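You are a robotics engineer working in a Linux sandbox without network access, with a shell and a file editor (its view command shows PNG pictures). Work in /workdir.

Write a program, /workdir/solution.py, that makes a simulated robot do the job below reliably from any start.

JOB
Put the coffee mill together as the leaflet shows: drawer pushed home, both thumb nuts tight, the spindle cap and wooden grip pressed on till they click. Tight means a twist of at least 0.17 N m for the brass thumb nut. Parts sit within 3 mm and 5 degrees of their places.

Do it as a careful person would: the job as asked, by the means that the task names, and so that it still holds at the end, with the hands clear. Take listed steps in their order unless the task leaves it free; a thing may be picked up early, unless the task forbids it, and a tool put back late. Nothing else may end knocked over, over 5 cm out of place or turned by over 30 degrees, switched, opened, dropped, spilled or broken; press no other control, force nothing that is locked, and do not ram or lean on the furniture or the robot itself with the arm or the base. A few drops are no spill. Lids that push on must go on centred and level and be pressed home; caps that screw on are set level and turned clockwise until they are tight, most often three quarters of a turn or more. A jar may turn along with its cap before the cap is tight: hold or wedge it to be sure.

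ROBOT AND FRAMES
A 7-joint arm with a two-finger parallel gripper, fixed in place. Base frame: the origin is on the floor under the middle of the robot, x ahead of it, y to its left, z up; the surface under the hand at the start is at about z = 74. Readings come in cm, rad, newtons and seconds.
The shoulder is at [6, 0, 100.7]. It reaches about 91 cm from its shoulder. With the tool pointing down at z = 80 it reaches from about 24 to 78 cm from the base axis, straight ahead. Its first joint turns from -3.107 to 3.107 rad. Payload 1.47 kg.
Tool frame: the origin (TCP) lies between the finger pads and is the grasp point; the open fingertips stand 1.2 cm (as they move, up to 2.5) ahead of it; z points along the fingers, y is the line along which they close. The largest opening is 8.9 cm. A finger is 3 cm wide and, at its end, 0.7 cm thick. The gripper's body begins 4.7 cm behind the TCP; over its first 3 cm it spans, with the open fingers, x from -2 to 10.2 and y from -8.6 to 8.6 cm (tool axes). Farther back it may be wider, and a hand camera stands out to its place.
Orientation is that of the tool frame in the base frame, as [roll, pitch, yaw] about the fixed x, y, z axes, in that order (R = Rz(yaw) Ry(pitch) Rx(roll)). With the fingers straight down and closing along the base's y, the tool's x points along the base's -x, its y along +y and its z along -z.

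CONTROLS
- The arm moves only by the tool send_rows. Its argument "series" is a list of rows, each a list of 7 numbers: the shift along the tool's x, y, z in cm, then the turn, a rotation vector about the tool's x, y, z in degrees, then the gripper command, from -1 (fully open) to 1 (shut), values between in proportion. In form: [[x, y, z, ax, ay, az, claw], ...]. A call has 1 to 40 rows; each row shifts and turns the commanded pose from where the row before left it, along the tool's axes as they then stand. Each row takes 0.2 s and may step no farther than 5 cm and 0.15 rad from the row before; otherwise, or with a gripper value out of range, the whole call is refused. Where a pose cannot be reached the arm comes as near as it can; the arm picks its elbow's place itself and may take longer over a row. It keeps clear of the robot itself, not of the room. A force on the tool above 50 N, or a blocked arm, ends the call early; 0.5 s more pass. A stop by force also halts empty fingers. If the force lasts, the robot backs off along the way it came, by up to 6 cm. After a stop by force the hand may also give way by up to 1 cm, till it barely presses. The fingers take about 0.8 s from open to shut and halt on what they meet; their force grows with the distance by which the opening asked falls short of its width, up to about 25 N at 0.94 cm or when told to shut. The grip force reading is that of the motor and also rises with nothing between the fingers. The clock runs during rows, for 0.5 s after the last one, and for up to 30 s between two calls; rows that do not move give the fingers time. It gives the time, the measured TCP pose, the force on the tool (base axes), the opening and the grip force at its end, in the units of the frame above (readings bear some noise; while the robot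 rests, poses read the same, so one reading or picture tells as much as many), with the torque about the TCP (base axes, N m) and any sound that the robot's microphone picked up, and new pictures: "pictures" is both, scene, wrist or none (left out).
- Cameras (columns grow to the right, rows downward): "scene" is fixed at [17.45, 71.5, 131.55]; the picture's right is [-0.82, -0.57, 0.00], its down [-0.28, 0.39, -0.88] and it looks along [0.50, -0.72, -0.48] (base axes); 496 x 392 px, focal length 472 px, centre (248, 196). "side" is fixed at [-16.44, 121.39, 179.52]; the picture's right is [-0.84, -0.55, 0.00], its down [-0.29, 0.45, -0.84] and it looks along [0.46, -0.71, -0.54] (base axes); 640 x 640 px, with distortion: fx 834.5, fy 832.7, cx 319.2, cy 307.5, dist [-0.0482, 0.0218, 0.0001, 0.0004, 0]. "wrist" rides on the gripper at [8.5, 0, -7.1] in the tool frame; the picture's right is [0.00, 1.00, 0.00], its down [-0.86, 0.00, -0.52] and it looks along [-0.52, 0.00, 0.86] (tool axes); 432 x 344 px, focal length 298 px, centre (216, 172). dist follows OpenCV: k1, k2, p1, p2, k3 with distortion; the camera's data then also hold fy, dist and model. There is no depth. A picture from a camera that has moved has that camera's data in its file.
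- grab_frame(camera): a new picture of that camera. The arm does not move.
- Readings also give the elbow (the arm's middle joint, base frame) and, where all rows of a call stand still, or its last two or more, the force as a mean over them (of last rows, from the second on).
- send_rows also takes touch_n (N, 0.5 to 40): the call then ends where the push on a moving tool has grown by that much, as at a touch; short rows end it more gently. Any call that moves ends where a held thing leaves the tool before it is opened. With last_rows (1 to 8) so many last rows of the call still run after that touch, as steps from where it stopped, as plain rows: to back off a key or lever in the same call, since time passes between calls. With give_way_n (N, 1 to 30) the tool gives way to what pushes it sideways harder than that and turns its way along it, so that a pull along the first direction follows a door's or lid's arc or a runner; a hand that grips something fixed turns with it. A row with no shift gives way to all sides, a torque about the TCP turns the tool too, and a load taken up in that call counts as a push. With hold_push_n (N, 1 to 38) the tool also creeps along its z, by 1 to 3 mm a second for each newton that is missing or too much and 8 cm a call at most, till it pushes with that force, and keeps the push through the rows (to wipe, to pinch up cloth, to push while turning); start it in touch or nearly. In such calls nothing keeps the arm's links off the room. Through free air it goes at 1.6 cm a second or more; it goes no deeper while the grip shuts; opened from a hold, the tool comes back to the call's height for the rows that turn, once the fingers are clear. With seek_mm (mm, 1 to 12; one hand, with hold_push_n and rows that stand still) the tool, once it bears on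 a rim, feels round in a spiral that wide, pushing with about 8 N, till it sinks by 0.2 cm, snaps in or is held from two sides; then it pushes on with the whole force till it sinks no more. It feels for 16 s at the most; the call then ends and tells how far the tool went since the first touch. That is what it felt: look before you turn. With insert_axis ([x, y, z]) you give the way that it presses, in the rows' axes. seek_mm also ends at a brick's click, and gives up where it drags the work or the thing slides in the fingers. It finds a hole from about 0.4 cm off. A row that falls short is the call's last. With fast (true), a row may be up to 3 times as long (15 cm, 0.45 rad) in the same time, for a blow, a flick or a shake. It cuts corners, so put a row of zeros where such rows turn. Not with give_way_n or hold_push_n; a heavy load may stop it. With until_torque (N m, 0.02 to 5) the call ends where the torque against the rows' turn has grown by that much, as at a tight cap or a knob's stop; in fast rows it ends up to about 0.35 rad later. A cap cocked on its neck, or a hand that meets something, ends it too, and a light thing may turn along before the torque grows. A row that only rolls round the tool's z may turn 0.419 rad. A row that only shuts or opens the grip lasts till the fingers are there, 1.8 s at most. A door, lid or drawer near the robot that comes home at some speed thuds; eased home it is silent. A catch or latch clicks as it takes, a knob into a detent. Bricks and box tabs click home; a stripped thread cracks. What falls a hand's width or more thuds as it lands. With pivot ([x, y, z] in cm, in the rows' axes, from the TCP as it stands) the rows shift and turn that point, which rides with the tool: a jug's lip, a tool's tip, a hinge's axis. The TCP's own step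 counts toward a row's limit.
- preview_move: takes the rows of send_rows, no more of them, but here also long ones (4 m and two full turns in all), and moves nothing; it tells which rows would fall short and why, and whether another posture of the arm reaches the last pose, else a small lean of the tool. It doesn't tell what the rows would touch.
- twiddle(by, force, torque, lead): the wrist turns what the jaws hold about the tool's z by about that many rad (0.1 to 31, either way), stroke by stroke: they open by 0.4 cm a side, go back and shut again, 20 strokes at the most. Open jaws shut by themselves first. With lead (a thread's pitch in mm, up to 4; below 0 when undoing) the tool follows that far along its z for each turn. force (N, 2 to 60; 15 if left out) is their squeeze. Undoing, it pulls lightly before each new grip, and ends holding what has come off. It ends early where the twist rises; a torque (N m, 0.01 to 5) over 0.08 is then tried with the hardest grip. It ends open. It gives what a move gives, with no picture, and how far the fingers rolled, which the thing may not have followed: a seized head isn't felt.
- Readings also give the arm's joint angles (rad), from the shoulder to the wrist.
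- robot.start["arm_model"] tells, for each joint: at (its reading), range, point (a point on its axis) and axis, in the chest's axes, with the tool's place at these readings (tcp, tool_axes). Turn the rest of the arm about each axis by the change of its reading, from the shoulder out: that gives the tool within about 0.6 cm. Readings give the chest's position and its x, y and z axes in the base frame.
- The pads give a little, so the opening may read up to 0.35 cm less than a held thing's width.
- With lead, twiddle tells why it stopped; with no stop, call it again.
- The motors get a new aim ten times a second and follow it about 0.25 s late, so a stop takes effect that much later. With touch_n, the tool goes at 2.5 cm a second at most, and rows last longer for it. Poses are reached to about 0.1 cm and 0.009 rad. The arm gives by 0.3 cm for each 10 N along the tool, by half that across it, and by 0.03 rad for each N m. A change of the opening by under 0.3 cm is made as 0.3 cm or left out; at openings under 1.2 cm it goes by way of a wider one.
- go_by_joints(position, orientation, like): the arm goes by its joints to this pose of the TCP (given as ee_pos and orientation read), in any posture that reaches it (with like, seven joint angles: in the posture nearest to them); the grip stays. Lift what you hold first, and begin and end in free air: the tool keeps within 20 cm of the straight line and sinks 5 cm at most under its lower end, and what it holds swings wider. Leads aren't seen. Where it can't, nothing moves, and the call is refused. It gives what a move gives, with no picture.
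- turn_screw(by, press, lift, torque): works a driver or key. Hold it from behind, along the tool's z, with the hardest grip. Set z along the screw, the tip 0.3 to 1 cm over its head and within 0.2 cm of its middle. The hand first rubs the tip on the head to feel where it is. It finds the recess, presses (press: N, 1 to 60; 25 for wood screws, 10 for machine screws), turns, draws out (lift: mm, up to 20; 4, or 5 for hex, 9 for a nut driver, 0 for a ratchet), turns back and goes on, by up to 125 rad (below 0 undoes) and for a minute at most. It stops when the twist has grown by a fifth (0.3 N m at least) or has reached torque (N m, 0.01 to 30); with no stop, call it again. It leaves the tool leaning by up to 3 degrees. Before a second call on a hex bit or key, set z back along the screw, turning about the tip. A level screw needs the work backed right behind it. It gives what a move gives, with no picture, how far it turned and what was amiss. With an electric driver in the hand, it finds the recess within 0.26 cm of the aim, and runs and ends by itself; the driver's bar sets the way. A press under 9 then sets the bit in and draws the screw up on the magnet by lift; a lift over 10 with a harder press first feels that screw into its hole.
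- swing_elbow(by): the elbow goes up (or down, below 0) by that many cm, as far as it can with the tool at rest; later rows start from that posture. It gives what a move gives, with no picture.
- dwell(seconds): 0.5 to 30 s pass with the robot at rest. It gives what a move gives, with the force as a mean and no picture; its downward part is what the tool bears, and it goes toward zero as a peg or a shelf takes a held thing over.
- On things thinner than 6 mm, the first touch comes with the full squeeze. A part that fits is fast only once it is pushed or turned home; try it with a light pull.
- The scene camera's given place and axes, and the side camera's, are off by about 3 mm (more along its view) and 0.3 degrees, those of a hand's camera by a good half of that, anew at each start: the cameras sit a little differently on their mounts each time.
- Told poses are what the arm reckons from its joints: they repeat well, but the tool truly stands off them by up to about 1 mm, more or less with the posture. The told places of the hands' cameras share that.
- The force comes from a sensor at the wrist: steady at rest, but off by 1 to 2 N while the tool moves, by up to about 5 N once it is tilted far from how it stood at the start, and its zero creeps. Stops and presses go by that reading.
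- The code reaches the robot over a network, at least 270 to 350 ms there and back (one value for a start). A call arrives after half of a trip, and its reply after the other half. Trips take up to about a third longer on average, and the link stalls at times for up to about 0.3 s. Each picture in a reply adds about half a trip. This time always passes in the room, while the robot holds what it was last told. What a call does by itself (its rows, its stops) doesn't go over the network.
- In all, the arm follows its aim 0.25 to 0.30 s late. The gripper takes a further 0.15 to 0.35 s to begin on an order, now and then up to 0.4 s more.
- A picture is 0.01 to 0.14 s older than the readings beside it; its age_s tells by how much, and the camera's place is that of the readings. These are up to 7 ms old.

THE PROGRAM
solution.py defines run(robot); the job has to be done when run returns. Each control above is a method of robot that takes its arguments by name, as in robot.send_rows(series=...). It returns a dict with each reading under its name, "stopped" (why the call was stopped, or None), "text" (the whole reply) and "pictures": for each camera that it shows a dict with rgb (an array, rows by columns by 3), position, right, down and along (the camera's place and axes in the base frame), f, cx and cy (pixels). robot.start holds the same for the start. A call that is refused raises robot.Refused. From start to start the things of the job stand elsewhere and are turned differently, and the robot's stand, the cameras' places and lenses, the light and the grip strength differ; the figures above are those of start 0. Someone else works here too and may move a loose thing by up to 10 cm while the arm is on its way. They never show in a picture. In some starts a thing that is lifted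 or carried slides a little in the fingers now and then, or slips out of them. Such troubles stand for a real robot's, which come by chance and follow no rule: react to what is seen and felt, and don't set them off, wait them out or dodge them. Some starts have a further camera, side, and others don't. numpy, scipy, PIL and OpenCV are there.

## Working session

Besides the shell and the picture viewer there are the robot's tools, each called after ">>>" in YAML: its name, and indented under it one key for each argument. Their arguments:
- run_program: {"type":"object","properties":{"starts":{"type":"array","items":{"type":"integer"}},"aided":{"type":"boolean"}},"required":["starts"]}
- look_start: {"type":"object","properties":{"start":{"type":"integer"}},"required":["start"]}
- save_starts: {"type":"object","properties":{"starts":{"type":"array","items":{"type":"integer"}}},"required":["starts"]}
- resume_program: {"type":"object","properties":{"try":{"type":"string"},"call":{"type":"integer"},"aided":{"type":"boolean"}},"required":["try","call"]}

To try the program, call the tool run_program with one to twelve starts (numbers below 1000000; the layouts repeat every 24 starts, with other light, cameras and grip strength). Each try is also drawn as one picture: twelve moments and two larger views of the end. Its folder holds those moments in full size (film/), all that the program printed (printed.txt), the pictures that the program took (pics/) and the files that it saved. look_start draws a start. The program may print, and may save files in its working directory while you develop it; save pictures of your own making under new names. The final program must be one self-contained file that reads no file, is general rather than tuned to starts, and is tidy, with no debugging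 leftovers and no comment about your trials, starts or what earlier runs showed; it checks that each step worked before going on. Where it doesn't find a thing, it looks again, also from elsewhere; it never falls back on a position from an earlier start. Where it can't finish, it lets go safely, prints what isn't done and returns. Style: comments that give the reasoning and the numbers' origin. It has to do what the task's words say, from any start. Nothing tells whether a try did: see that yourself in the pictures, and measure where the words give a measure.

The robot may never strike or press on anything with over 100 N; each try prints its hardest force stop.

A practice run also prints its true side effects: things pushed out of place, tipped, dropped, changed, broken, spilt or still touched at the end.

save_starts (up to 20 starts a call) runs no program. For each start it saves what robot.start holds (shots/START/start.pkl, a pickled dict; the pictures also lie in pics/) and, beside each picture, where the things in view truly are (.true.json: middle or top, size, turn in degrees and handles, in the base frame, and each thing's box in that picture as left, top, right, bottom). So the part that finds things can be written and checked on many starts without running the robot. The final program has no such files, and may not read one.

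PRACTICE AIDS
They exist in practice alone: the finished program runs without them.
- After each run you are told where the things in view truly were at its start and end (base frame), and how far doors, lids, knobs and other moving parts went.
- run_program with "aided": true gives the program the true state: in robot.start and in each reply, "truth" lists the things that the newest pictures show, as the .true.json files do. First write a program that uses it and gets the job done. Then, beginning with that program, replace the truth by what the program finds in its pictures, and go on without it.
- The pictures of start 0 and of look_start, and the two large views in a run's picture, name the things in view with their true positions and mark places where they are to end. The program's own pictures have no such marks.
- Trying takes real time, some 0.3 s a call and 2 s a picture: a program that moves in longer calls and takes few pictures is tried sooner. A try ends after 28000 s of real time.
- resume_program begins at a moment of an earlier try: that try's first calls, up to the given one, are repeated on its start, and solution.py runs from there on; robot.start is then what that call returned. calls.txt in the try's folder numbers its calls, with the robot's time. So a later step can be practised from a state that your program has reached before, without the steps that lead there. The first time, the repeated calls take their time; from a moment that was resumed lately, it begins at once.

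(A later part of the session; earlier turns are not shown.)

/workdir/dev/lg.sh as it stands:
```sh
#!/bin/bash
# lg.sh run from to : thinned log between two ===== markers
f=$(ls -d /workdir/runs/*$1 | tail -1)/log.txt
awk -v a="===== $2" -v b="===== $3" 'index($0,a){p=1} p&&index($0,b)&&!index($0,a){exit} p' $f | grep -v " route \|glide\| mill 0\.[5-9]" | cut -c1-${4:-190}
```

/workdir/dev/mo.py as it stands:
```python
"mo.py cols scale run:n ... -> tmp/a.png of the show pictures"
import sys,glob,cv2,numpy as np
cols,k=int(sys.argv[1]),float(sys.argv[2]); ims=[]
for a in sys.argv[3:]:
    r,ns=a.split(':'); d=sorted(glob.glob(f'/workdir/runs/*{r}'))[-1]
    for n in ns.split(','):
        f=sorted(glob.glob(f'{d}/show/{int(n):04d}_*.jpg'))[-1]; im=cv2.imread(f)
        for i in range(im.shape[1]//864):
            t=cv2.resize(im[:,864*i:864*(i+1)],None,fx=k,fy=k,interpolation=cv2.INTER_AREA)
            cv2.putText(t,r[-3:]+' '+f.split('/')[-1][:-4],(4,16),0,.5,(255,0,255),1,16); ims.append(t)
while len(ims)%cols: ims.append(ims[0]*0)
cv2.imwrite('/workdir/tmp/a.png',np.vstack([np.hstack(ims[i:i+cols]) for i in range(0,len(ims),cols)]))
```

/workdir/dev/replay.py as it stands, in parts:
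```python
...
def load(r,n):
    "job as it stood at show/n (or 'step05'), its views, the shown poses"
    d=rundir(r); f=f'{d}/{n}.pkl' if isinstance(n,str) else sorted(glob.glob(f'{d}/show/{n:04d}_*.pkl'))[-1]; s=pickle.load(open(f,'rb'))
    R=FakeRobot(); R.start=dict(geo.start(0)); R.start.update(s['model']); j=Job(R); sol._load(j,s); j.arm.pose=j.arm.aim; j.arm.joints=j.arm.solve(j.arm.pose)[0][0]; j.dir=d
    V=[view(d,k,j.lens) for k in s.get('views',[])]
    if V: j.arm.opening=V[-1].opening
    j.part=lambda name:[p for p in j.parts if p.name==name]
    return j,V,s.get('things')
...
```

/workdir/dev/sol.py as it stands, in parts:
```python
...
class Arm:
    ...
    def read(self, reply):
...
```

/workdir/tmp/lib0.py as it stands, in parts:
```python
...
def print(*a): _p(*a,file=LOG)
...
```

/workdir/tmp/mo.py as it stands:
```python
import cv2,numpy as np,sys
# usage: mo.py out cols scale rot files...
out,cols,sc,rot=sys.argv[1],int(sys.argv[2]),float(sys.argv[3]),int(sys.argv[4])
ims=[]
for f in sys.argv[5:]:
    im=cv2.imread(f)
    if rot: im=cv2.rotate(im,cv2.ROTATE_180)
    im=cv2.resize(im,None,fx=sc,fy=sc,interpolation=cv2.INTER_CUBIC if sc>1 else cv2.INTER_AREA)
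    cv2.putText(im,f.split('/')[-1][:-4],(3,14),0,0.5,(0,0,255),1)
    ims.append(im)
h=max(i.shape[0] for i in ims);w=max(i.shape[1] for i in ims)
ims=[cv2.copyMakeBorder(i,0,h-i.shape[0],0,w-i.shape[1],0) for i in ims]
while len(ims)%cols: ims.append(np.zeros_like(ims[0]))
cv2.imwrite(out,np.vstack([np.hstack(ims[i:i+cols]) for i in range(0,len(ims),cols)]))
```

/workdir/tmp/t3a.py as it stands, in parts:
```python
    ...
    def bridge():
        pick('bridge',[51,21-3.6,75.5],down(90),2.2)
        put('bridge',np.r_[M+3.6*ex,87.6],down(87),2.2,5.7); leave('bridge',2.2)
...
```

```bash
cd /workdir; cat > dev/t_pecks.py <<'E'
import sys,re,glob,collections
res=collections.defaultdict(list)
for f in sorted(sum((glob.glob(f'/workdir/runs/{a}*/log.txt') for a in sys.argv[1:]),[])):
    name=None; cur=None
    for l in open(f):
        if m:=re.search(r'===== (\w+)',l): name=m.group(1)
        if m:=re.search(r' gate (\S+) (\d+) ',l):
            key=(name,m.group(1))
            if m.group(2)=='0': res[key].append(1)
            else: res[key][-1]+=1
for k,v in res.items(): print(k,' '.join(map(str,v)))
E
python dev/t_pecks.py 033 034;  bash dev/lg.sh 034_start146 bush nut 150 | grep "gate\|stall\|lowered\|true bearing" | tail -22; python dev/mo.py 2 1 034_start146:466,517
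```

```text
('burr', '9.3') 1 1 1 1 1 2 1 1 1 1 1 1 1 1 1 1 1 1 1 1 1 1
('spindle', '10.4') 1 1 1 1 1 1 1 1 1 1 1 1 1 1 1 1 1 1 1 1 1 1 1
('spindle', '7.6') 1 1 1 1 1 1 1 1 1 1 1 1 1 1 1 1 1 1 1 1 1 1 1
('spring', '19.3') 1 1 1 1 1 1 1 1 9 1 1 1 1 1 1 1 1 1 1 1 1 1 1
('collar', '19.3') 1 1 1 1 1 1 1 1 1 1 1 1 1 1 1 1 1 1 1 1 1 1
('pillar', '15.9') 1 2 1 2 1 1 1 1 1 1 1 1 1 1 2 1 1 1 1 2 1 1 1 1 1 1 1 1 1 1 1 1 1 1 1 1 1 1 1 1
('hopper', '19.3') 1 1 1 1 1 1 1 1 1 1 1 1 1 1 1 1 1 1 1 1
('hopper', '10.4') 1 1 1 11 1 1 1 13 1 1 2 1 1 1 1 1 1 1 1 1
('bridge', '19.3') 1 1 1 1 1 1 1 1 1 1 1 1 1 1 1 1 1 1 1 1 1 1
('bridge', '15.9') 1 1 1 5 1 1 1 1 1 1 2 1 1 1 1 1 1 1 1 1
('bush', '19.3') 1 1 1 1 1 1 1 1 1 1 1 1 1 1 1 1 1 1 1 1 1 1 1 1 1 1 1 1 1 1 1 1 1
('bush', '14.5') 16 5 1 1 16 1 1 1 16 1 16 1 2 2 1 16 16 5 3 3 3 2 3 2 1 2 2
('nut', '15.9') 1 1 1 1 1 1 16 1 1 1 1 1 1 1 1 1 1 1 1 1 3 1 1 1 1 1 1 1 1 1 1 1 1 1 1 1 1 1 1 1
('lid', '15.2') 1 1 1 1 1 1 1 1 1 1 1 1 1 1 1 1 1 1 1 1 1 1 1 1 1 1 1 1 1 1 1 1 1 1 1 1 1 1 1 1 1 1 1 1
('lid', '13.6') 1 1 1 1 2 1 2 1 3 1 3 1 1 1 1 1 1 1 1 1 1 2 8 1 1 2 1 1 1 1 1 1 1 1 1 1 1 1 1 4 1 1 1
('wheel', '19.3') 1 1 1 1 1 1 1 1 1 1 1 1 1 1 1 1 1 1 1
('washer', '19.3') 1 1 1 1 1 1 1 1 1 1 1 1 1 1 1 1 1 1 1
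('crank', '19.3') 1 1 1 1 1 1 1 1 1 1 1 1 1 1 1 1 1 1 1
('cap', '19.3') 1 1 1 16 1 1 1 16 16 5 16 16 16 16 16 16 16 16 5 16 16 16 16 16 16 16 16 16 16 16 16 4 16 16 16 16 16 16 16 16 16 11 16 16 15 16 7 16 16 16 16 16 16 16 16 16 16 5 16 16 16 16 3 16 16 16 16 16 16 16 16 16 16 16 16 16 5 16 16 16 16 16 16 16 9 16 16 16 16 16 16 16 16 16 16 16 16
('grip', '19.75') 1 2 2 2 1 1 10 8 14 10 10 10 16 16 16 16 16 12 16 16 4 11 16 16 16 16 16 16 16 16 10 16 16 16 16 16 16 16 16 16 16 16 16 16 10 10 12 16 4 10
1380.6 #719       true bearing bush [55.9, -5.9, 89.9] tilt 2 yaw 12.0 mine-true [-0.13 -0.12 -0.1 ] tilt 0.7
1394.9 #725 gate 14.5 1 14.49 [0.5 0.9 0.3] [ 0.26 -0.01]
1403.8 #730       true bearing bush [40.0, -16.1, 78.8] tilt 2 yaw -18.0 mine-true [-0.08 -0.01 -0.05] tilt 1.1
1434.0 #748       true bearing bush [40.0, -16.1, 74.7] tilt 0 yaw -19.0 mine-true [-0.   -0.04  0.  ] tilt 2.6
1438.8 #751       true bearing bush [40.0, -16.1, 74.7] tilt 0 yaw -19.0 mine-true [ 0.   -0.04 -0.  ] tilt 3.0
1447.9 #756       true bearing bush [40.0, -16.2, 77.7] tilt 0 yaw -19.0 mine-true [-0.09 -0.02 -0.07] tilt 2.0
1453.1 #760       true bearing bush [55.7, -6.9, 96.3] tilt 2 yaw -1.0 mine-true [-0.06 -0.01 -0.06] tilt 0.6
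1453.1 #760       true bearing bush [55.7, -6.9, 96.3] tilt 2 yaw -1.0 mine-true [-0.06 -0.01 -0.06] tilt 0.6
1459.1 #762 gate 19.3 0 18.56 [ 0.7  0.2 -0.3] [-0.01  0.03]
1464.1 #764 stall? 15.16 15.1 [0.7 0.6 0. ]
1464.1 #765       true bearing bush [55.9, -6.6, 89.9] tilt 1 yaw 0.0 mine-true [-0.09 -0.06 -0.01] tilt 1.2
1464.1 #765       true bearing bush [55.9, -6.6, 89.9] tilt 1 yaw 0.0 mine-true [-0.09 -0.06 -0.01] tilt 1.2
1472.3 #769 gate 14.5 0 14.53 [0.3 0.  0.4] [-0.02  0.03]
1473.6 #771       true bearing bush [56.0, -6.3, 89.9] tilt 2 yaw 0.0 mine-true [-0.11 -0.03 -0.15] tilt 1.1
1473.6 #771       true bearing bush [56.0, -6.3, 89.9] tilt 2 yaw 0.0 mine-true [-0.11 -0.03 -0.15] tilt 1.1
1488.2 #777 gate 14.5 1 14.49 [0.6 0.2 0.4] [ 0.05 -0.02]
1502.7 #784 gate 14.5 1 14.49 [0.8 0.1 0.3] [-0.01  0.18]
1517.1 #791 gate 14.5 1 14.49 [0.4 0.2 0.3] [ 0.   -0.21]
1529.6 #797 gate 14.5 1 13.83 [0.  0.5 3.1] [-0.1   0.05]
1535.0 #800 stall? 13.81 13.75 [0.5 0.3 0.3]
1535.0 #800 lowered 13.81 13.75 [0.5 0.3 0.3]
1546.0 #808       true bearing bush [56.0, -6.1, 88.5] tilt 0 yaw -1.0 mine-true [-0.02 -0.13  0.02] tilt 1.8
```

View /workdir/tmp/a.png

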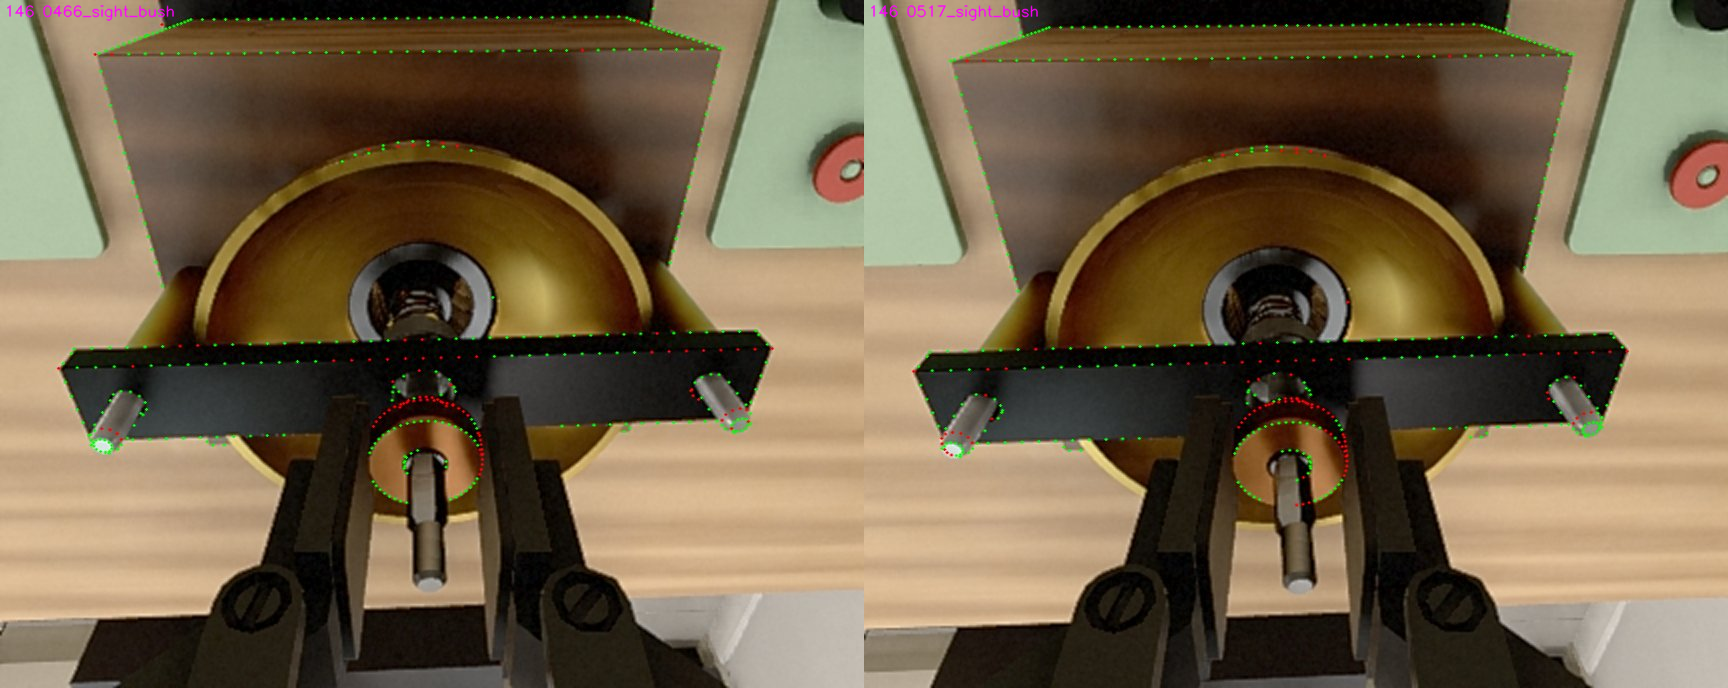

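```bash
cd /workdir; cat > tmp/t2.py <<'E'
import re,glob
for f in sorted(glob.glob('/workdir/runs/03[34]*/log.txt')):
    L=open(f).read().split('\n'); on=False; out=[]; tilt=None
    for l in L:
        if '===== bush' in l: on=True
        if '===== nut' in l: on=False
        if not on: continue
        if m:=re.search(r'true bearing bush \[.*?\] tilt (\d+).*mine-true \[(.*)\] tilt (\S+)',l): tilt=(m.group(1),m.group(3))
        if m:=re.search(r'plan bush (.*)',l): out.append('\n    '+m.group(1))
        if m:=re.search(r' gate 14.5 (\d+) (\S+)',l):
            if m.group(1)=='0': out.append(f'true {tilt[0]} mine {tilt[1]}:')
            out.append('x' if float(m.group(2))>14.1 else 'IN')
    print(f[14:26],' '.join(out))
E
python tmp/t2.py; sed -n '/^def fit/,/^def /p' src/d_view.py
```

```text
033_start120 
    3.4 (1.7, 2, 0) true 2 mine 0.6: x x x x x x x x x x x x x x x x 
    2.7 (1.2, 2, 0) true 3 mine 3.2: x x x x IN
033_start123 
    3.4 (1.2, 2, 0) true 1 mine 0.9: IN
033_start124 
    3.1 (1.2, 1, 0) true 1 mine 0.5: IN
033_start125 
033_start127 
    2.7 (1.2, 2, 0) 
    2.7 (1.2, 2, 0) true 2 mine 4.0: x x x x x x x x x x x x x x x x 
    2.8 (1.2, 2, 0) true 2 mine 1.3: IN
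033_start128 
    3.2 (1.2, 2, 0) true 1 mine 1.6: IN
033_start131 
    24.0 None 
    2.9 (1.2, 2, 0) true 2 mine 1.1: IN
033_start133 
033_start135 
    3.2 (1.2, 2, 0) 
    3.3 (1.2, 2, 0) 
    3.2 (1.2, 2, 0) 
    3.2 (1.2, 1, 0) 
    3.3 (1.2, 1, 0) 
    9.6 (1.8, 52, 0) true 1 mine 2.3: x x x x x x x x x x x x x x x x 
    3.2 (1.2, 1, 0) 
    6.0 (1.8, 5, 0) true 1 mine 2.2: IN
033_start136 
    3.0 (1.2, 2, 0) true 1 mine 0.9: x x x x x x x x x x x x x x x x 
    3.0 (1.2, 2, 0) true 2 mine 0.5: IN
034_start144 
    3.9 (1.6, 3, 0) true 1 mine 0.2: x IN
034_start145 
    2.6 (1.2, 2, 0) true 1 mine 3.2: x IN 
    4.4 (1.4, 3, 0) true 1 mine 2.1: IN
034_start146 
    3.0 (1.2, 2, 0) true 2 mine 0.4: x x x x x x x x x x x x x x x x 
    3.1 (1.2, 2, 0) true 2 mine 1.6: x x x x x x x x x x x x x x x x 
    3.1 (1.2, 3, 0) true 1 mine 1.2: x x x x IN
034_start150 
    3.2 (1.2, 1, 0) true 2 mine 0.4: x x IN
034_start153 
    3.5 (1.2, 1, 0) true 1 mine 1.2: x x IN
034_start154 
    3.5 (1.2, 2, 0) true 2 mine 0.4: x x IN
034_start156 
    3.4 (1.2, 1, 0) true 2 mine 2.4: x IN
034_start157 
    2.9 (1.2, 1, 0) true 1 mine 0.2: x x IN
034_start158 
    3.1 (1.2, 1, 0) true 2 mine 1.2: x IN
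034_start161 
    3.7 (1.2, 1, 0) true 2 mine 0.3: IN
034_start162 
    3.1 (1.2, 1, 0) true 1 mine 0.8: x IN
034_start163 
    2.7 (1.2, 2, 0) true 1 mine 1.6: x IN
def fit(thing, views, others=(), doubt=LOOSE, axes=np.eye(4), reaches=(5, 3, 2, 1.5), held=False, pivot=None):
    """Move a thing till its edges lie on those in the pictures, and give its
    score.  `doubt` tells how far its present pose may be off, along `axes`."""
    frame = np.kron(np.eye(2), axes[:3, :3])
    prior = frame @ np.diag(np.r_[doubt[:3], np.radians(doubt[3:])] ** -2.0) @ frame.T
    pivot = thing.shape.middle if pivot is None else pivot
    gone = np.zeros(6)
    for number, reach in enumerate(reaches):
        if number % 2 == 0:
            shown = [view.outline(thing, others, held) for view in views]
        for _ in range(3):
            about = carry(thing.pose, pivot)
            matrix, pull = prior.copy(), -prior @ gone
            for view, numbers in zip(views, shown):
                points, motion, miss, span = view.match(thing, numbers, reach)
                slope = np.c_[motion, np.cross(points - about, motion)]
                weighted = slope.T * weights(miss, span, reach) / max(1, reach / 1.5) ** 2
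                matrix += weighted @ slope
                pull += weighted @ miss
            step = np.linalg.solve(matrix, pull)
            thing.pose = nudge(step, about) @ thing.pose
            gone += step
    return score(thing, views, others, held)


def evidence(thing, views, others=(), held=False):
```

```bash
cd /workdir; cat > tmp/t2.py <<'E'
import re,glob
R=[]
for f in sorted(glob.glob('/workdir/runs/03[34]*/log.txt')):
    L=open(f).read().split('\n'); on=False; by=None;cur=None
    for l in L:
        if '===== bush' in l: on=True
        if '===== nut' in l: on=False
        if m:=re.search(r'true iron bridge \[(.*?)\] tilt (\d+) yaw (\S+) mine-true \[(.*)\]',l): bry=float(m.group(3)); bre=[float(k) for k in m.group(4).split()]
        if not on: continue
        if m:=re.search(r'true bearing bush \[.*?\] tilt (\d+) yaw (\S+) mine-true \[(.*)\] tilt (\S+)',l): by=float(m.group(2)); t=m.group(1); be=[float(k) for k in m.group(3).split()]
        if m:=re.search(r' gate 14.5 (\d+) (\S+)',l):
            if m.group(1)=='0': cur=[(by-bry)%360,t,f[14:26],0,False,[round(a-b,2) for a,b in zip(be,bre)]]; R.append(cur)
            cur[3]+=1; cur[4]=float(m.group(2))<14.1
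for p in (45,30):
  print(p)
  for r in sorted(R,key=lambda r:r[0]%p): print('  ',r[0]%p,*r[1:])
E
python tmp/t2.py; python - <<'E'
import sys; sys.path.insert(0,'/workdir/dev')
from replay import *
j,V,T=load('034_start146',434) if 0 else (0,0,0)
import glob
print([f.split('/')[-1] for f in sorted(glob.glob('/workdir/runs/034_start146/show/0[34]*bridge.jpg'))])
E
```

```text
45
   0.0 1 034_start146 5 True [0.04, -0.02, 0.05]
   1.0 1 033_start136 16 False [0.06, -0.03, -0.02]
   4.0 1 034_start145 1 True [0.0, -0.06, 0.02]
   6.0 2 034_start161 1 True [-0.05, 0.0, -0.09]
   8.0 2 033_start131 1 True [-0.09, 0.09, -0.02]
   10.0 2 034_start146 16 False [0.04, -0.03, 0.07]
   12.0 2 033_start127 16 False [-0.04, 0.12, 0.0]
   14.0 1 033_start135 16 False [0.08, -0.01, 0.1]
   14.0 1 034_start163 2 True [0.05, -0.09, 0.06]
   15.0 3 033_start120 5 True [-0.03, 0.01, 0.05]
   16.0 2 034_start146 16 False [-0.01, 0.02, 0.02]
   18.0 1 033_start135 1 True [-0.05, -0.04, -0.02]
   20.0 1 034_start145 2 True [0.0, -0.01, 0.06]
   23.0 2 033_start127 1 True [0.04, 0.08, 0.01]
   23.0 1 034_start144 2 True [-0.01, -0.07, 0.01]
   28.0 2 033_start120 16 False [0.05, -0.02, 0.11]
   29.0 2 034_start154 3 True [0.13, 0.01, 0.02]
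   30.0 1 034_start157 3 True [0.02, 0.0, 0.05]
   31.0 2 034_start150 3 True [0.22, 0.0, 0.13]
   31.0 2 034_start156 2 True [0.05, -0.04, -0.06]
   32.0 2 033_start136 1 True [-0.03, -0.1, 0.04]
   35.0 1 033_start128 1 True [0.07, -0.05, 0.02]
   35.0 1 034_start153 3 True [-0.08, 0.05, -0.07]
   35.0 1 034_start162 2 True [0.03, -0.09, 0.08]
   36.0 1 033_start123 1 True [0.07, 0.06, 0.01]
   42.0 1 033_start124 1 True [0.01, 0.09, -0.09]
   42.0 2 034_start158 2 True [-0.02, -0.01, -0.01]
30
   0.0 3 033_start120 5 True [-0.03, 0.01, 0.05]
   0.0 1 034_start146 5 True [0.04, -0.02, 0.05]
   1.0 2 034_start150 3 True [0.22, 0.0, 0.13]
   2.0 2 033_start136 1 True [-0.03, -0.1, 0.04]
   5.0 1 033_start128 1 True [0.07, -0.05, 0.02]
   5.0 1 034_start145 2 True [0.0, -0.01, 0.06]
   5.0 1 034_start162 2 True [0.03, -0.09, 0.08]
   6.0 1 033_start123 1 True [0.07, 0.06, 0.01]
   6.0 2 034_start161 1 True [-0.05, 0.0, -0.09]
   8.0 2 033_start127 1 True [0.04, 0.08, 0.01]
   8.0 2 033_start131 1 True [-0.09, 0.09, -0.02]
   8.0 1 034_start144 2 True [-0.01, -0.07, 0.01]
   10.0 2 034_start146 16 False [0.04, -0.03, 0.07]
   12.0 2 034_start158 2 True [-0.02, -0.01, -0.01]
   13.0 2 033_start120 16 False [0.05, -0.02, 0.11]
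   14.0 1 033_start135 16 False [0.08, -0.01, 0.1]
   14.0 2 034_start154 3 True [0.13, 0.01, 0.02]
   15.0 1 034_start157 3 True [0.02, 0.0, 0.05]
   16.0 1 033_start136 16 False [0.06, -0.03, -0.02]
   16.0 2 034_start146 16 False [-0.01, 0.02, 0.02]
   16.0 2 034_start156 2 True [0.05, -0.04, -0.06]
   18.0 1 033_start135 1 True [-0.05, -0.04, -0.02]
   19.0 1 034_start145 1 True [0.0, -0.06, 0.02]
   20.0 1 034_start153 3 True [-0.08, 0.05, -0.07]
   27.0 1 033_start124 1 True [0.01, 0.09, -0.09]
   27.0 2 033_start127 16 False [-0.04, 0.12, 0.0]
   29.0 1 034_start163 2 True [0.05, -0.09, 0.06]
['0406_confirm_bridge.jpg', '0409_take_bridge.jpg', '0414_gauge_bridge.jpg', '0417_gauge_bridge.jpg', '0417_sight_bridge.jpg', '0422_gauge_bridge.jpg', '0422_sight_bridge.jpg', '0427_gauge_bridge.jpg', '0427_sight_bridge.jpg', '0441_examine_bridge.jpg']
peak MB 81
```

```bash
cd /workdir; cat > tmp/t2.py <<'E'
import re,glob
for f in sorted(glob.glob('/workdir/runs/034*/log.txt')):
    L=open(f).read().split('\n'); name=None; out=[]; n=0
    for l in L:
        if m:=re.search(r'===== (\w+)',l): name=m.group(1); n=0
        if name not in('cap','grip'): continue
        if m:=re.search(r'plan (\w+) (.*)',l): n+=1; k=0
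        if n>2: continue
        if m: out.append('\n    '+m.group(1)+' '+m.group(2))
        if m:=re.search(r' gauge \w+ \[(.*?)\] \[(.*?)\] \[(.*?)\]',l):
            if k<2: out.append('g(%s sw%s)'%(m.group(1).split(',')[0],m.group(3).split()[1]))
        if m:=re.search(r' gate \S+ (\d+) (\S+)',l):
            k+=1
            if k<5: out.append(m.group(2))
    print(f[14:26],' '.join(out))
E
python tmp/t2.py
```

```text
034_start144 
    cap 5.4 (2.6, 5, 0) g(0.74 sw-1.68) g(0.75 sw0.75) 18.57 g(0.75 sw0.14) 18.42 18.6 18.59 
    cap 3.2 (2.1, 4, 0) g(0.75 sw-1.03) g(0.76 sw-1.29) 18.55 g(0.77 sw0.17) 18.6 19.32 18.64 
    grip 12.5 (1.1, 44, 40) g(0.69 sw-3.34) g(0.71 sw-0.49) 
    grip 0.3 (0.0, 7, 6) g(0.61 sw2.2) g(0.48 sw-1.57) 18.95 g(0.51 sw-0.65) 19.0 18.91 19.15
034_start145 
    cap 17.0 (3.0, 46, 45) g(0.04 sw-9.18) g(0.62 sw-0.) 19.34 g(0.55 sw11.08) 19.3 18.68 18.83 
    cap 18.5 (3.0, 42, 45) g(0.58 sw1.49) g(0.56 sw1.2) 18.61 g(0.57 sw0.22) 18.65 18.63 18.61 
    grip 18.0 (1.3, 11, 70) g(0.57 sw-0.64) g(0.53 sw1.32) 19.21 g(0.5 sw0.47) 19.19 19.1 19.01 
    grip 0.4 (0.0, 6, 5) g(0.57 sw2.92) g(0.51 sw0.17) 19.58 g(0.49 sw-1.2) 19.04 19.13 19.01
034_start146 
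    cap 3.6 (2.6, 3, 0) g(0.68 sw-0.32) g(0.69 sw0.97) 18.69 g(0.67 sw-0.03) 18.58 18.64 19.28 
    cap 3.2 (2.1, 4, 0) g(0.68 sw-0.88) g(0.69 sw-1.87) 18.62 g(0.71 sw-0.03) 18.71 18.35 18.7
034_start150 
    cap 5.9 (2.5, 15, 15) g(0.7 sw-1.38) g(0.62 sw-1.34) 18.55 g(0.69 sw-0.8) 18.63 18.69 18.64 
    grip 10.4 (1.8, 46, 26) g(0.65 sw-1.32) g(0.62 sw-0.58) 19.09 g(0.63 sw0.67) 19.02 18.96 19.61 
    grip 0.3 (0.0, 2, 6) g(0.57 sw-1.1) g(0.58 sw-0.11) 19.08 g(0.51 sw-1.22) 19.13 19.06 19.04
034_start153 
    cap 3.2 (2.1, 2, 0) g(0.65 sw-2.46) g(0.67 sw-0.34) 18.57 g(0.67 sw-0.03) 19.18 19.17 18.31 
    cap 3.1 (2.1, 3, 0) g(0.7 sw-1.13) g(0.68 sw-0.05) 19.21 g(0.71 sw-0.67) 19.29 19.29 19.25 
    grip 11.3 (1.1, 57, 27) g(0.6 sw1.93) g(0.75 sw-1.38) 19.31 g(0.69 sw-0.07) 19.06 18.98 18.98
034_start154 
    cap 3.1 (2.1, 4, 0) g(0.78 sw-0.91) g(0.76 sw-0.99) 18.61 g(0.74 sw-0.26) 18.55 18.4 18.35 
    cap 3.2 (2.1, 4, 0) g(0.78 sw-0.89) g(0.75 sw-1.37) 18.55 g(0.75 sw0.01) 18.6 18.44 18.61 
    grip 12.0 (1.1, 45, 41) g(0.57 sw0.97) g(0.42 sw3.2) 19.42 g(0.33 sw6.51) 19.42 18.89 18.84 
    grip 9.2 (1.1, 47, 28) g(0.64 sw-2.31) g(0.61 sw0.92) 19.03 g(0.6 sw-0.14) 19.09 19.1 19.08
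034_start156 
    cap 4.6 (2.6, 3, 0) g(0.67 sw-1.03) g(0.66 sw1.05) 18.62 g(0.66 sw0.26) 18.6 18.6 18.58 
    cap 3.0 (2.1, 2, 0) g(0.72 sw-1.39) g(0.65 sw-1.45) 18.61 g(0.67 sw-0.43) 18.39 18.74 18.62
034_start157 
    cap 3.1 (2.1, 4, 0) g(0.72 sw-0.56) g(0.74 sw-1.01) 18.61 g(0.73 sw-0.29) 18.7 19.34 18.67 
    cap 3.5 (2.1, 5, 0) g(0.75 sw-0.83) g(0.74 sw-0.5) 18.52 g(0.72 sw-0.25) 18.61 18.41 18.46 
    grip 17.9 (4.8, 27, 56) g(0.56 sw0.09) g(0.55 sw1.16) 
    grip 0.2 (0.0, 5, 5) g(0.55 sw0.51) g(0.52 sw1.23) 19.13 g(0.53 sw0.33) 18.98 19.0 19.0
034_start158 
    cap 6.2 (2.5, 16, 15) g(0.7 sw-0.9) g(0.28 sw2.65) 18.56 g(0.62 sw-2.57) 18.4 19.06 18.59 
    cap 3.3 (2.1, 4, 0) g(0.57 sw-2.79) g(0.63 sw0.17) 18.59 g(0.66 sw0.06) 19.12 19.07 18.94
034_start161 
    cap 2.9 (0.6, 3, 0) g(0.75 sw-1.2) g(0.78 sw-1.5) 18.64 g(0.71 sw-0.6) 18.57 18.64 18.61 
    cap 3.3 (2.1, 5, 0) g(0.73 sw-2.19) g(0.73 sw-0.87) 18.67 g(0.7 sw-1.05) 18.58 18.56 18.64 
    grip 24.0 None g(0.58 sw0.36) g(0.58 sw-0.69) 
    grip 12.8 (1.3, 45, 41) g(0.66 sw-2.02) g(0.64 sw-2.94) 19.07 g(0.64 sw-0.49) 19.01 19.01 19.0
034_start162 
    cap 3.2 (2.1, 4, 0) g(0.71 sw-0.89) g(0.73 sw-1.14) 18.68 g(0.69 sw-0.04) 18.68 19.07 18.56 
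    cap 3.3 (2.1, 4, 0) g(0.73 sw0.56) g(0.71 sw-2.3) 18.65 g(0.74 sw-0.) 18.67 19.31 18.6 
    grip 11.6 (1.1, 58, 26) g(0.64 sw-0.91) g(0.59 sw-0.25) 19.14 g(0.61 sw-0.15) 19.09 19.11 19.05
034_start163 
    cap 3.6 (2.6, 4, 0) g(0.68 sw-0.87) g(0.7 sw-0.83) 18.63 g(0.71 sw0.07) 18.52 18.58 18.87 
    cap 3.3 (2.1, 4, 0) g(0.58 sw1.24) g(0.58 sw0.78) 18.63 g(0.6 sw0.52) 18.51 18.57 18.58
```

```bash
cd /workdir; cat dev/t_end.py; python dev/t_end.py 034; bash dev/lg.sh 034_start156 drawer burr 170 | grep -v "true coffee" | head -60
```

```text
import sys,glob,pickle
for d in sorted(glob.glob(f'/workdir/runs/{sys.argv[1]}*')):
    try: n0=pickle.load(open(d+'/step17.pkl','rb'))['n']
    except Exception: continue
    last=None; sp=None; out=[]
    for f in sorted(glob.glob(d+'/views/*.pkl')):
        n=int(f[-8:-4])
        if n<n0-12: continue
        T={t['name']:t for t in pickle.load(open(f,'rb'))['truth']}
        s=tuple((k[-6:],T[k]['tilt'],T[k]['yaw']) for k in ('crank handle','mill spindle','coffee mill') if k in T)
        if s!=last and len(s)>=2: out.append(f'{n}:'+' '.join(f'{a} {b}/{c:.0f}' for a,b,c in s)); last=s
    print(d[-12:],*out[:1],*out[-4:],sep=' | ')
034_start144 | 812:handle 3/-90 pindle 1/-85 e mill 0/-91 | 2332:handle 5/-49 pindle 2/-49 e mill 0/-91 | 2376:handle 6/-48 pindle 2/-48 e mill 0/-91 | 2400:handle 6/-52 pindle 2/-52 e mill 0/-91 | 2419:handle 5/-92 pindle 1/-92 e mill 0/-91
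034_start145 | 1092:handle 1/-89 pindle 1/-78 e mill 0/-88 | 3665:handle 5/-106 pindle 2/-106 e mill 0/-88 | 3718:handle 6/-109 pindle 2/-109 e mill 0/-88 | 3737:handle 5/-111 pindle 2/-111 e mill 0/-88 | 3756:handle 5/-88 pindle 2/-88 e mill 0/-88
034_start146 | 1261:handle 1/-89 pindle 1/-79 e mill 0/-90 | 3254:handle 5/-83 pindle 2/-83 e mill 0/-90 | 3383:handle 5/-84 pindle 2/-84 e mill 0/-90 | 3441:handle 5/-85 pindle 1/-85 e mill 0/-90 | 3451:handle 5/-85 pindle 2/-85 e mill 0/-90
034_start150 | 1091:handle 5/-83 pindle 1/-83 e mill 0/-85 | 1554:handle 5/-81 pindle 2/-80 e mill 0/-85 | 1601:handle 5/-78 pindle 2/-78 e mill 0/-85 | 1615:handle 6/-79 pindle 2/-79 e mill 0/-85 | 1635:handle 5/-86 pindle 2/-86 e mill 0/-85
034_start153 | 806:handle 3/-93 pindle 1/-93 e mill 0/-93 | 2644:handle 4/-118 pindle 0/-118 e mill 0/-93 | 2679:handle 3/-117 pindle 0/-117 e mill 0/-93 | 2724:handle 4/-115 pindle 0/-115 e mill 0/-93 | 2770:handle 5/-119 pindle 1/-119 e mill 0/-93
034_start154 | 843:handle 4/-90 pindle 1/-90 e mill 0/-90 | 3254:handle 5/-104 pindle 1/-104 e mill 0/-90 | 3301:handle 4/-104 pindle 1/-104 e mill 0/-90 | 3354:handle 4/-103 pindle 1/-103 e mill 0/-90 | 3392:handle 5/-101 pindle 1/-101 e mill 0/-90
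034_start156 | 874:handle 2/-86 pindle 1/-77 e mill 0/-86 | 2880:handle 5/-77 pindle 1/-77 e mill 0/-86 | 2889:handle 5/-78 pindle 1/-78 e mill 0/-86 | 2956:handle 5/-81 pindle 1/-81 e mill 0/-86 | 3019:handle 5/-85 pindle 1/-85 e mill 0/-86
034_start157 | 869:handle 4/-90 pindle 1/-90 e mill 0/-91 | 3338:handle 4/-97 pindle 0/-97 e mill 0/-91 | 3386:handle 3/-97 pindle 0/-97 e mill 0/-91 | 3453:handle 4/-100 pindle 0/-100 e mill 0/-91 | 3466:handle 4/-100 pindle 1/-100 e mill 0/-91
034_start158 | 927:handle 1/-95 pindle 0/-86 e mill 0/-94 | 2807:handle 4/-101 pindle 1/-101 e mill 0/-94 | 2869:handle 4/-102 pindle 0/-102 e mill 0/-94 | 2923:handle 4/-100 pindle 1/-100 e mill 0/-94 | 2988:handle 4/-101 pindle 1/-101 e mill 0/-94
034_start161 | 847:handle 0/-89 pindle 1/-80 e mill 0/-89 | 2495:handle 4/-54 pindle 1/-54 e mill 0/-89 | 2526:handle 4/-54 pindle 0/-54 e mill 0/-89 | 2540:handle 5/-54 pindle 1/-54 e mill 0/-89 | 2562:handle 5/-90 pindle 1/-90 e mill 0/-89
034_start162 | 977:handle 4/-92 pindle 1/-92 e mill 0/-92 | 2440:handle 5/-78 pindle 1/-78 e mill 0/-92 | 2480:handle 5/-78 pindle 2/-78 e mill 0/-92 | 2496:handle 6/-78 pindle 2/-78 e mill 0/-92 | 2518:handle 5/-92 pindle 2/-92 e mill 0/-92
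034_start163 | 756:handle 4/-92 pindle 1/-92 e mill 0/-91 | 2729:handle 4/-101 pindle 1/-101 e mill 0/-91 | 2784:handle 4/-99 pindle 1/-99 e mill 0/-91 | 2845:handle 5/-97 pindle 2/-97 e mill 0/-91 | 2904:handle 4/-99 pindle 1/-99 e mill 0/-91
 158.7 #95 ===== drawer cpu 21
 165.2 #99 confirm drawer [0.73] [ 60.62 -51.02  77.16] 0
 165.2 #99       true mill drawer [60.7, -50.9, 77.2] tilt 0 yaw 4.0 mine-true [-0.08 -0.12 -0.04] tilt 0.4
 165.2 #99 plan drawer 8.5 (1.4, 30, 30)
 178.5 #102 take drawer 0.73 0.62 True [-0.01 -0.02 -0.04]
 178.5 #102       true mill drawer [60.7, -50.9, 77.2] tilt 0 yaw 4.0 mine-true [-0.09 -0.14 -0.08] tilt 0.3
 186.8 #105 grip 1.0 0.99 [ 0.03 -0.12 -0.11]
 188.9 #107 gauge drawer [0.71, 0.33, 0.36, 0.31, 0.59] [-0.  0. -0.] [-0.61  0.39  0.15] 1.0
 188.9 #107       true mill drawer [60.8, -51.0, 80.1] tilt 0 yaw 4.0 mine-true [-0.21 -0.16 -0.05] tilt 0.4
 201.0 #113 gauge drawer [0.46, 0.45, 0.35, 0.3, 0.37] [-0.01 -0.    0.03] [ 0.63 -0.8  -0.08] 1.0
 201.0 #113       true mill drawer [41.3, -17.3, 79.8] tilt 4 yaw -86.0 mine-true [-0.1   0.07  0.48] tilt 2.7
 209.5 #117 drawer -0.08 0 False [  0.05 -18.07   1.64] [-0.6 -0.8  1.2]
 214.6 #120 drawer -0.08 0.2 False [  0.14 -18.13   1.46] [-3.2 -0.1  3.7]
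 219.9 #122 drawer -0.08 -0.2 True [ -0.17 -17.01   1.33] [-2.3  0.1  2.3]
 225.0 #124 drawer [ -0.2  -13.31   1.34] [-1.7 -0.2  3.6]
 234.8 #127 drawer -0.08 0.4 False [  0.49 -18.13   1.53] [-1.5  0.2  1.1]
 240.4 #130 drawer -0.08 -0.4 False [ -0.4  -18.05   1.43] [-1.9 -0.8  2.1]
 246.2 #133 drawer 0.12 0 False [ -0.04 -18.03   1.57] [-2.6 -0.4  1.4]
 251.7 #136 drawer 0.12 0.2 False [  0.16 -18.06   1.65] [-2.1  0.2  0.4]
 257.2 #138 drawer 0.12 -0.2 True [ -0.1  -16.95   1.6 ] [-1.4  0.2  0.4]
 263.2 #140 drawer [ -0.11 -12.06   1.53] [-1.1  0.   0.9]
 274.3 #143 drawer 0.12 0.4 False [  0.3  -18.07   1.53] [-1.8  0.3  0.8]
 280.1 #146 drawer 0.12 -0.4 False [ -0.35 -18.02   1.59] [-2.3 -0.6  0.9]
 282.6 #147 TROUBLE the drawer does not go into its opening
 282.6 #147 put_down drawer [ 38.   -28.    76.38] 0 0 1.8
 285.9 #149    ! go_by_joints  ['heard: thud'] open 0.24
 286.8 #150    ! go_by_joints the held thing left the tool; the commanded pose is now the measured one [] open 0.0
 287.9 #151 TROUBLE the drawer slipped out of the fingers
 310.2 #165 search drawer [ 39.8  -26.31  89.22]
 310.2 #165 suspects drawer [(0.75, array([ 40., -27.,  76.])), (0.51, array([38., 16., 77.])), (0.39, array([ 61., -59.,  79.])), (0.31, array([ 31., -58.,  77.]))]
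 335.7 #169 confirm drawer [0.73] [ 40.2  -26.54  76.36] 0
 335.7 #169       true mill drawer [40.2, -26.5, 76.4] tilt 0 yaw -149.0 mine-true [ 0.   -0.04 -0.04] tilt 0.4
 335.7 #169 plan drawer 2.3 (1.1, 0, 0)
 342.8 #172 take drawer 0.73 0.71 True [-0.02 -0.    0.02]
 342.8 #172       true mill drawer [40.2, -26.5, 76.4] tilt 0 yaw -149.0 mine-true [-0.01 -0.04 -0.02] tilt 0.3
 350.3 #175 grip 1.0 0.99 [-0.01  0.04  0.03]
 352.4 #177 gauge drawer [0.56, 0.35, 0.26, 0.41, 0.49] [0.01 0.01 0.01] [-0.56  0.66 -0.37] 1.0
 352.4 #177       true mill drawer [40.2, -26.6, 79.5] tilt 0 yaw -149.0 mine-true [-0.    0.11 -0.07] tilt 0.6
 359.8 #182 gauge drawer [0.64, 0.28, 0.34, 0.38, 0.52] [ 0.02  0.   -0.12] [ 0.48 -1.08  0.51] 1.0
 359.8 #182       true mill drawer [41.4, -17.2, 80.3] tilt 2 yaw -86.0 mine-true [-0.15 -0.04 -0.12] tilt 1.8
 368.0 #185 drawer -0.08 0 True [ -0.04 -16.93   1.47] [-1.2  0.3 -1. ]
 372.9 #186 drawer [ -0.1  -11.01   1.4 ] [-1.   0.3 -0.9]
 385.6 #194 examine drawer [0.62, 0.62] short 4.54 aside 0.12 askew 0.9
 385.6 #194       true mill drawer [49.0, -16.5, 77.6] tilt 0 yaw -86.0 mine-true [-0.18 -0.09 -0.08] tilt 0.9
 404.4 #200 pushed [0.11 0.07 0.02] [-8.  -1.8  0.8]
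 414.8 #207 examine drawer [0.09, 0.65] short -0.12 aside 0.14 askew 2.3
 414.8 #207       true mill drawer [53.5, -16.1, 77.6] tilt 0 yaw -86.0 mine-true [-0.04 -0.07 -0.26] tilt 2.3
```

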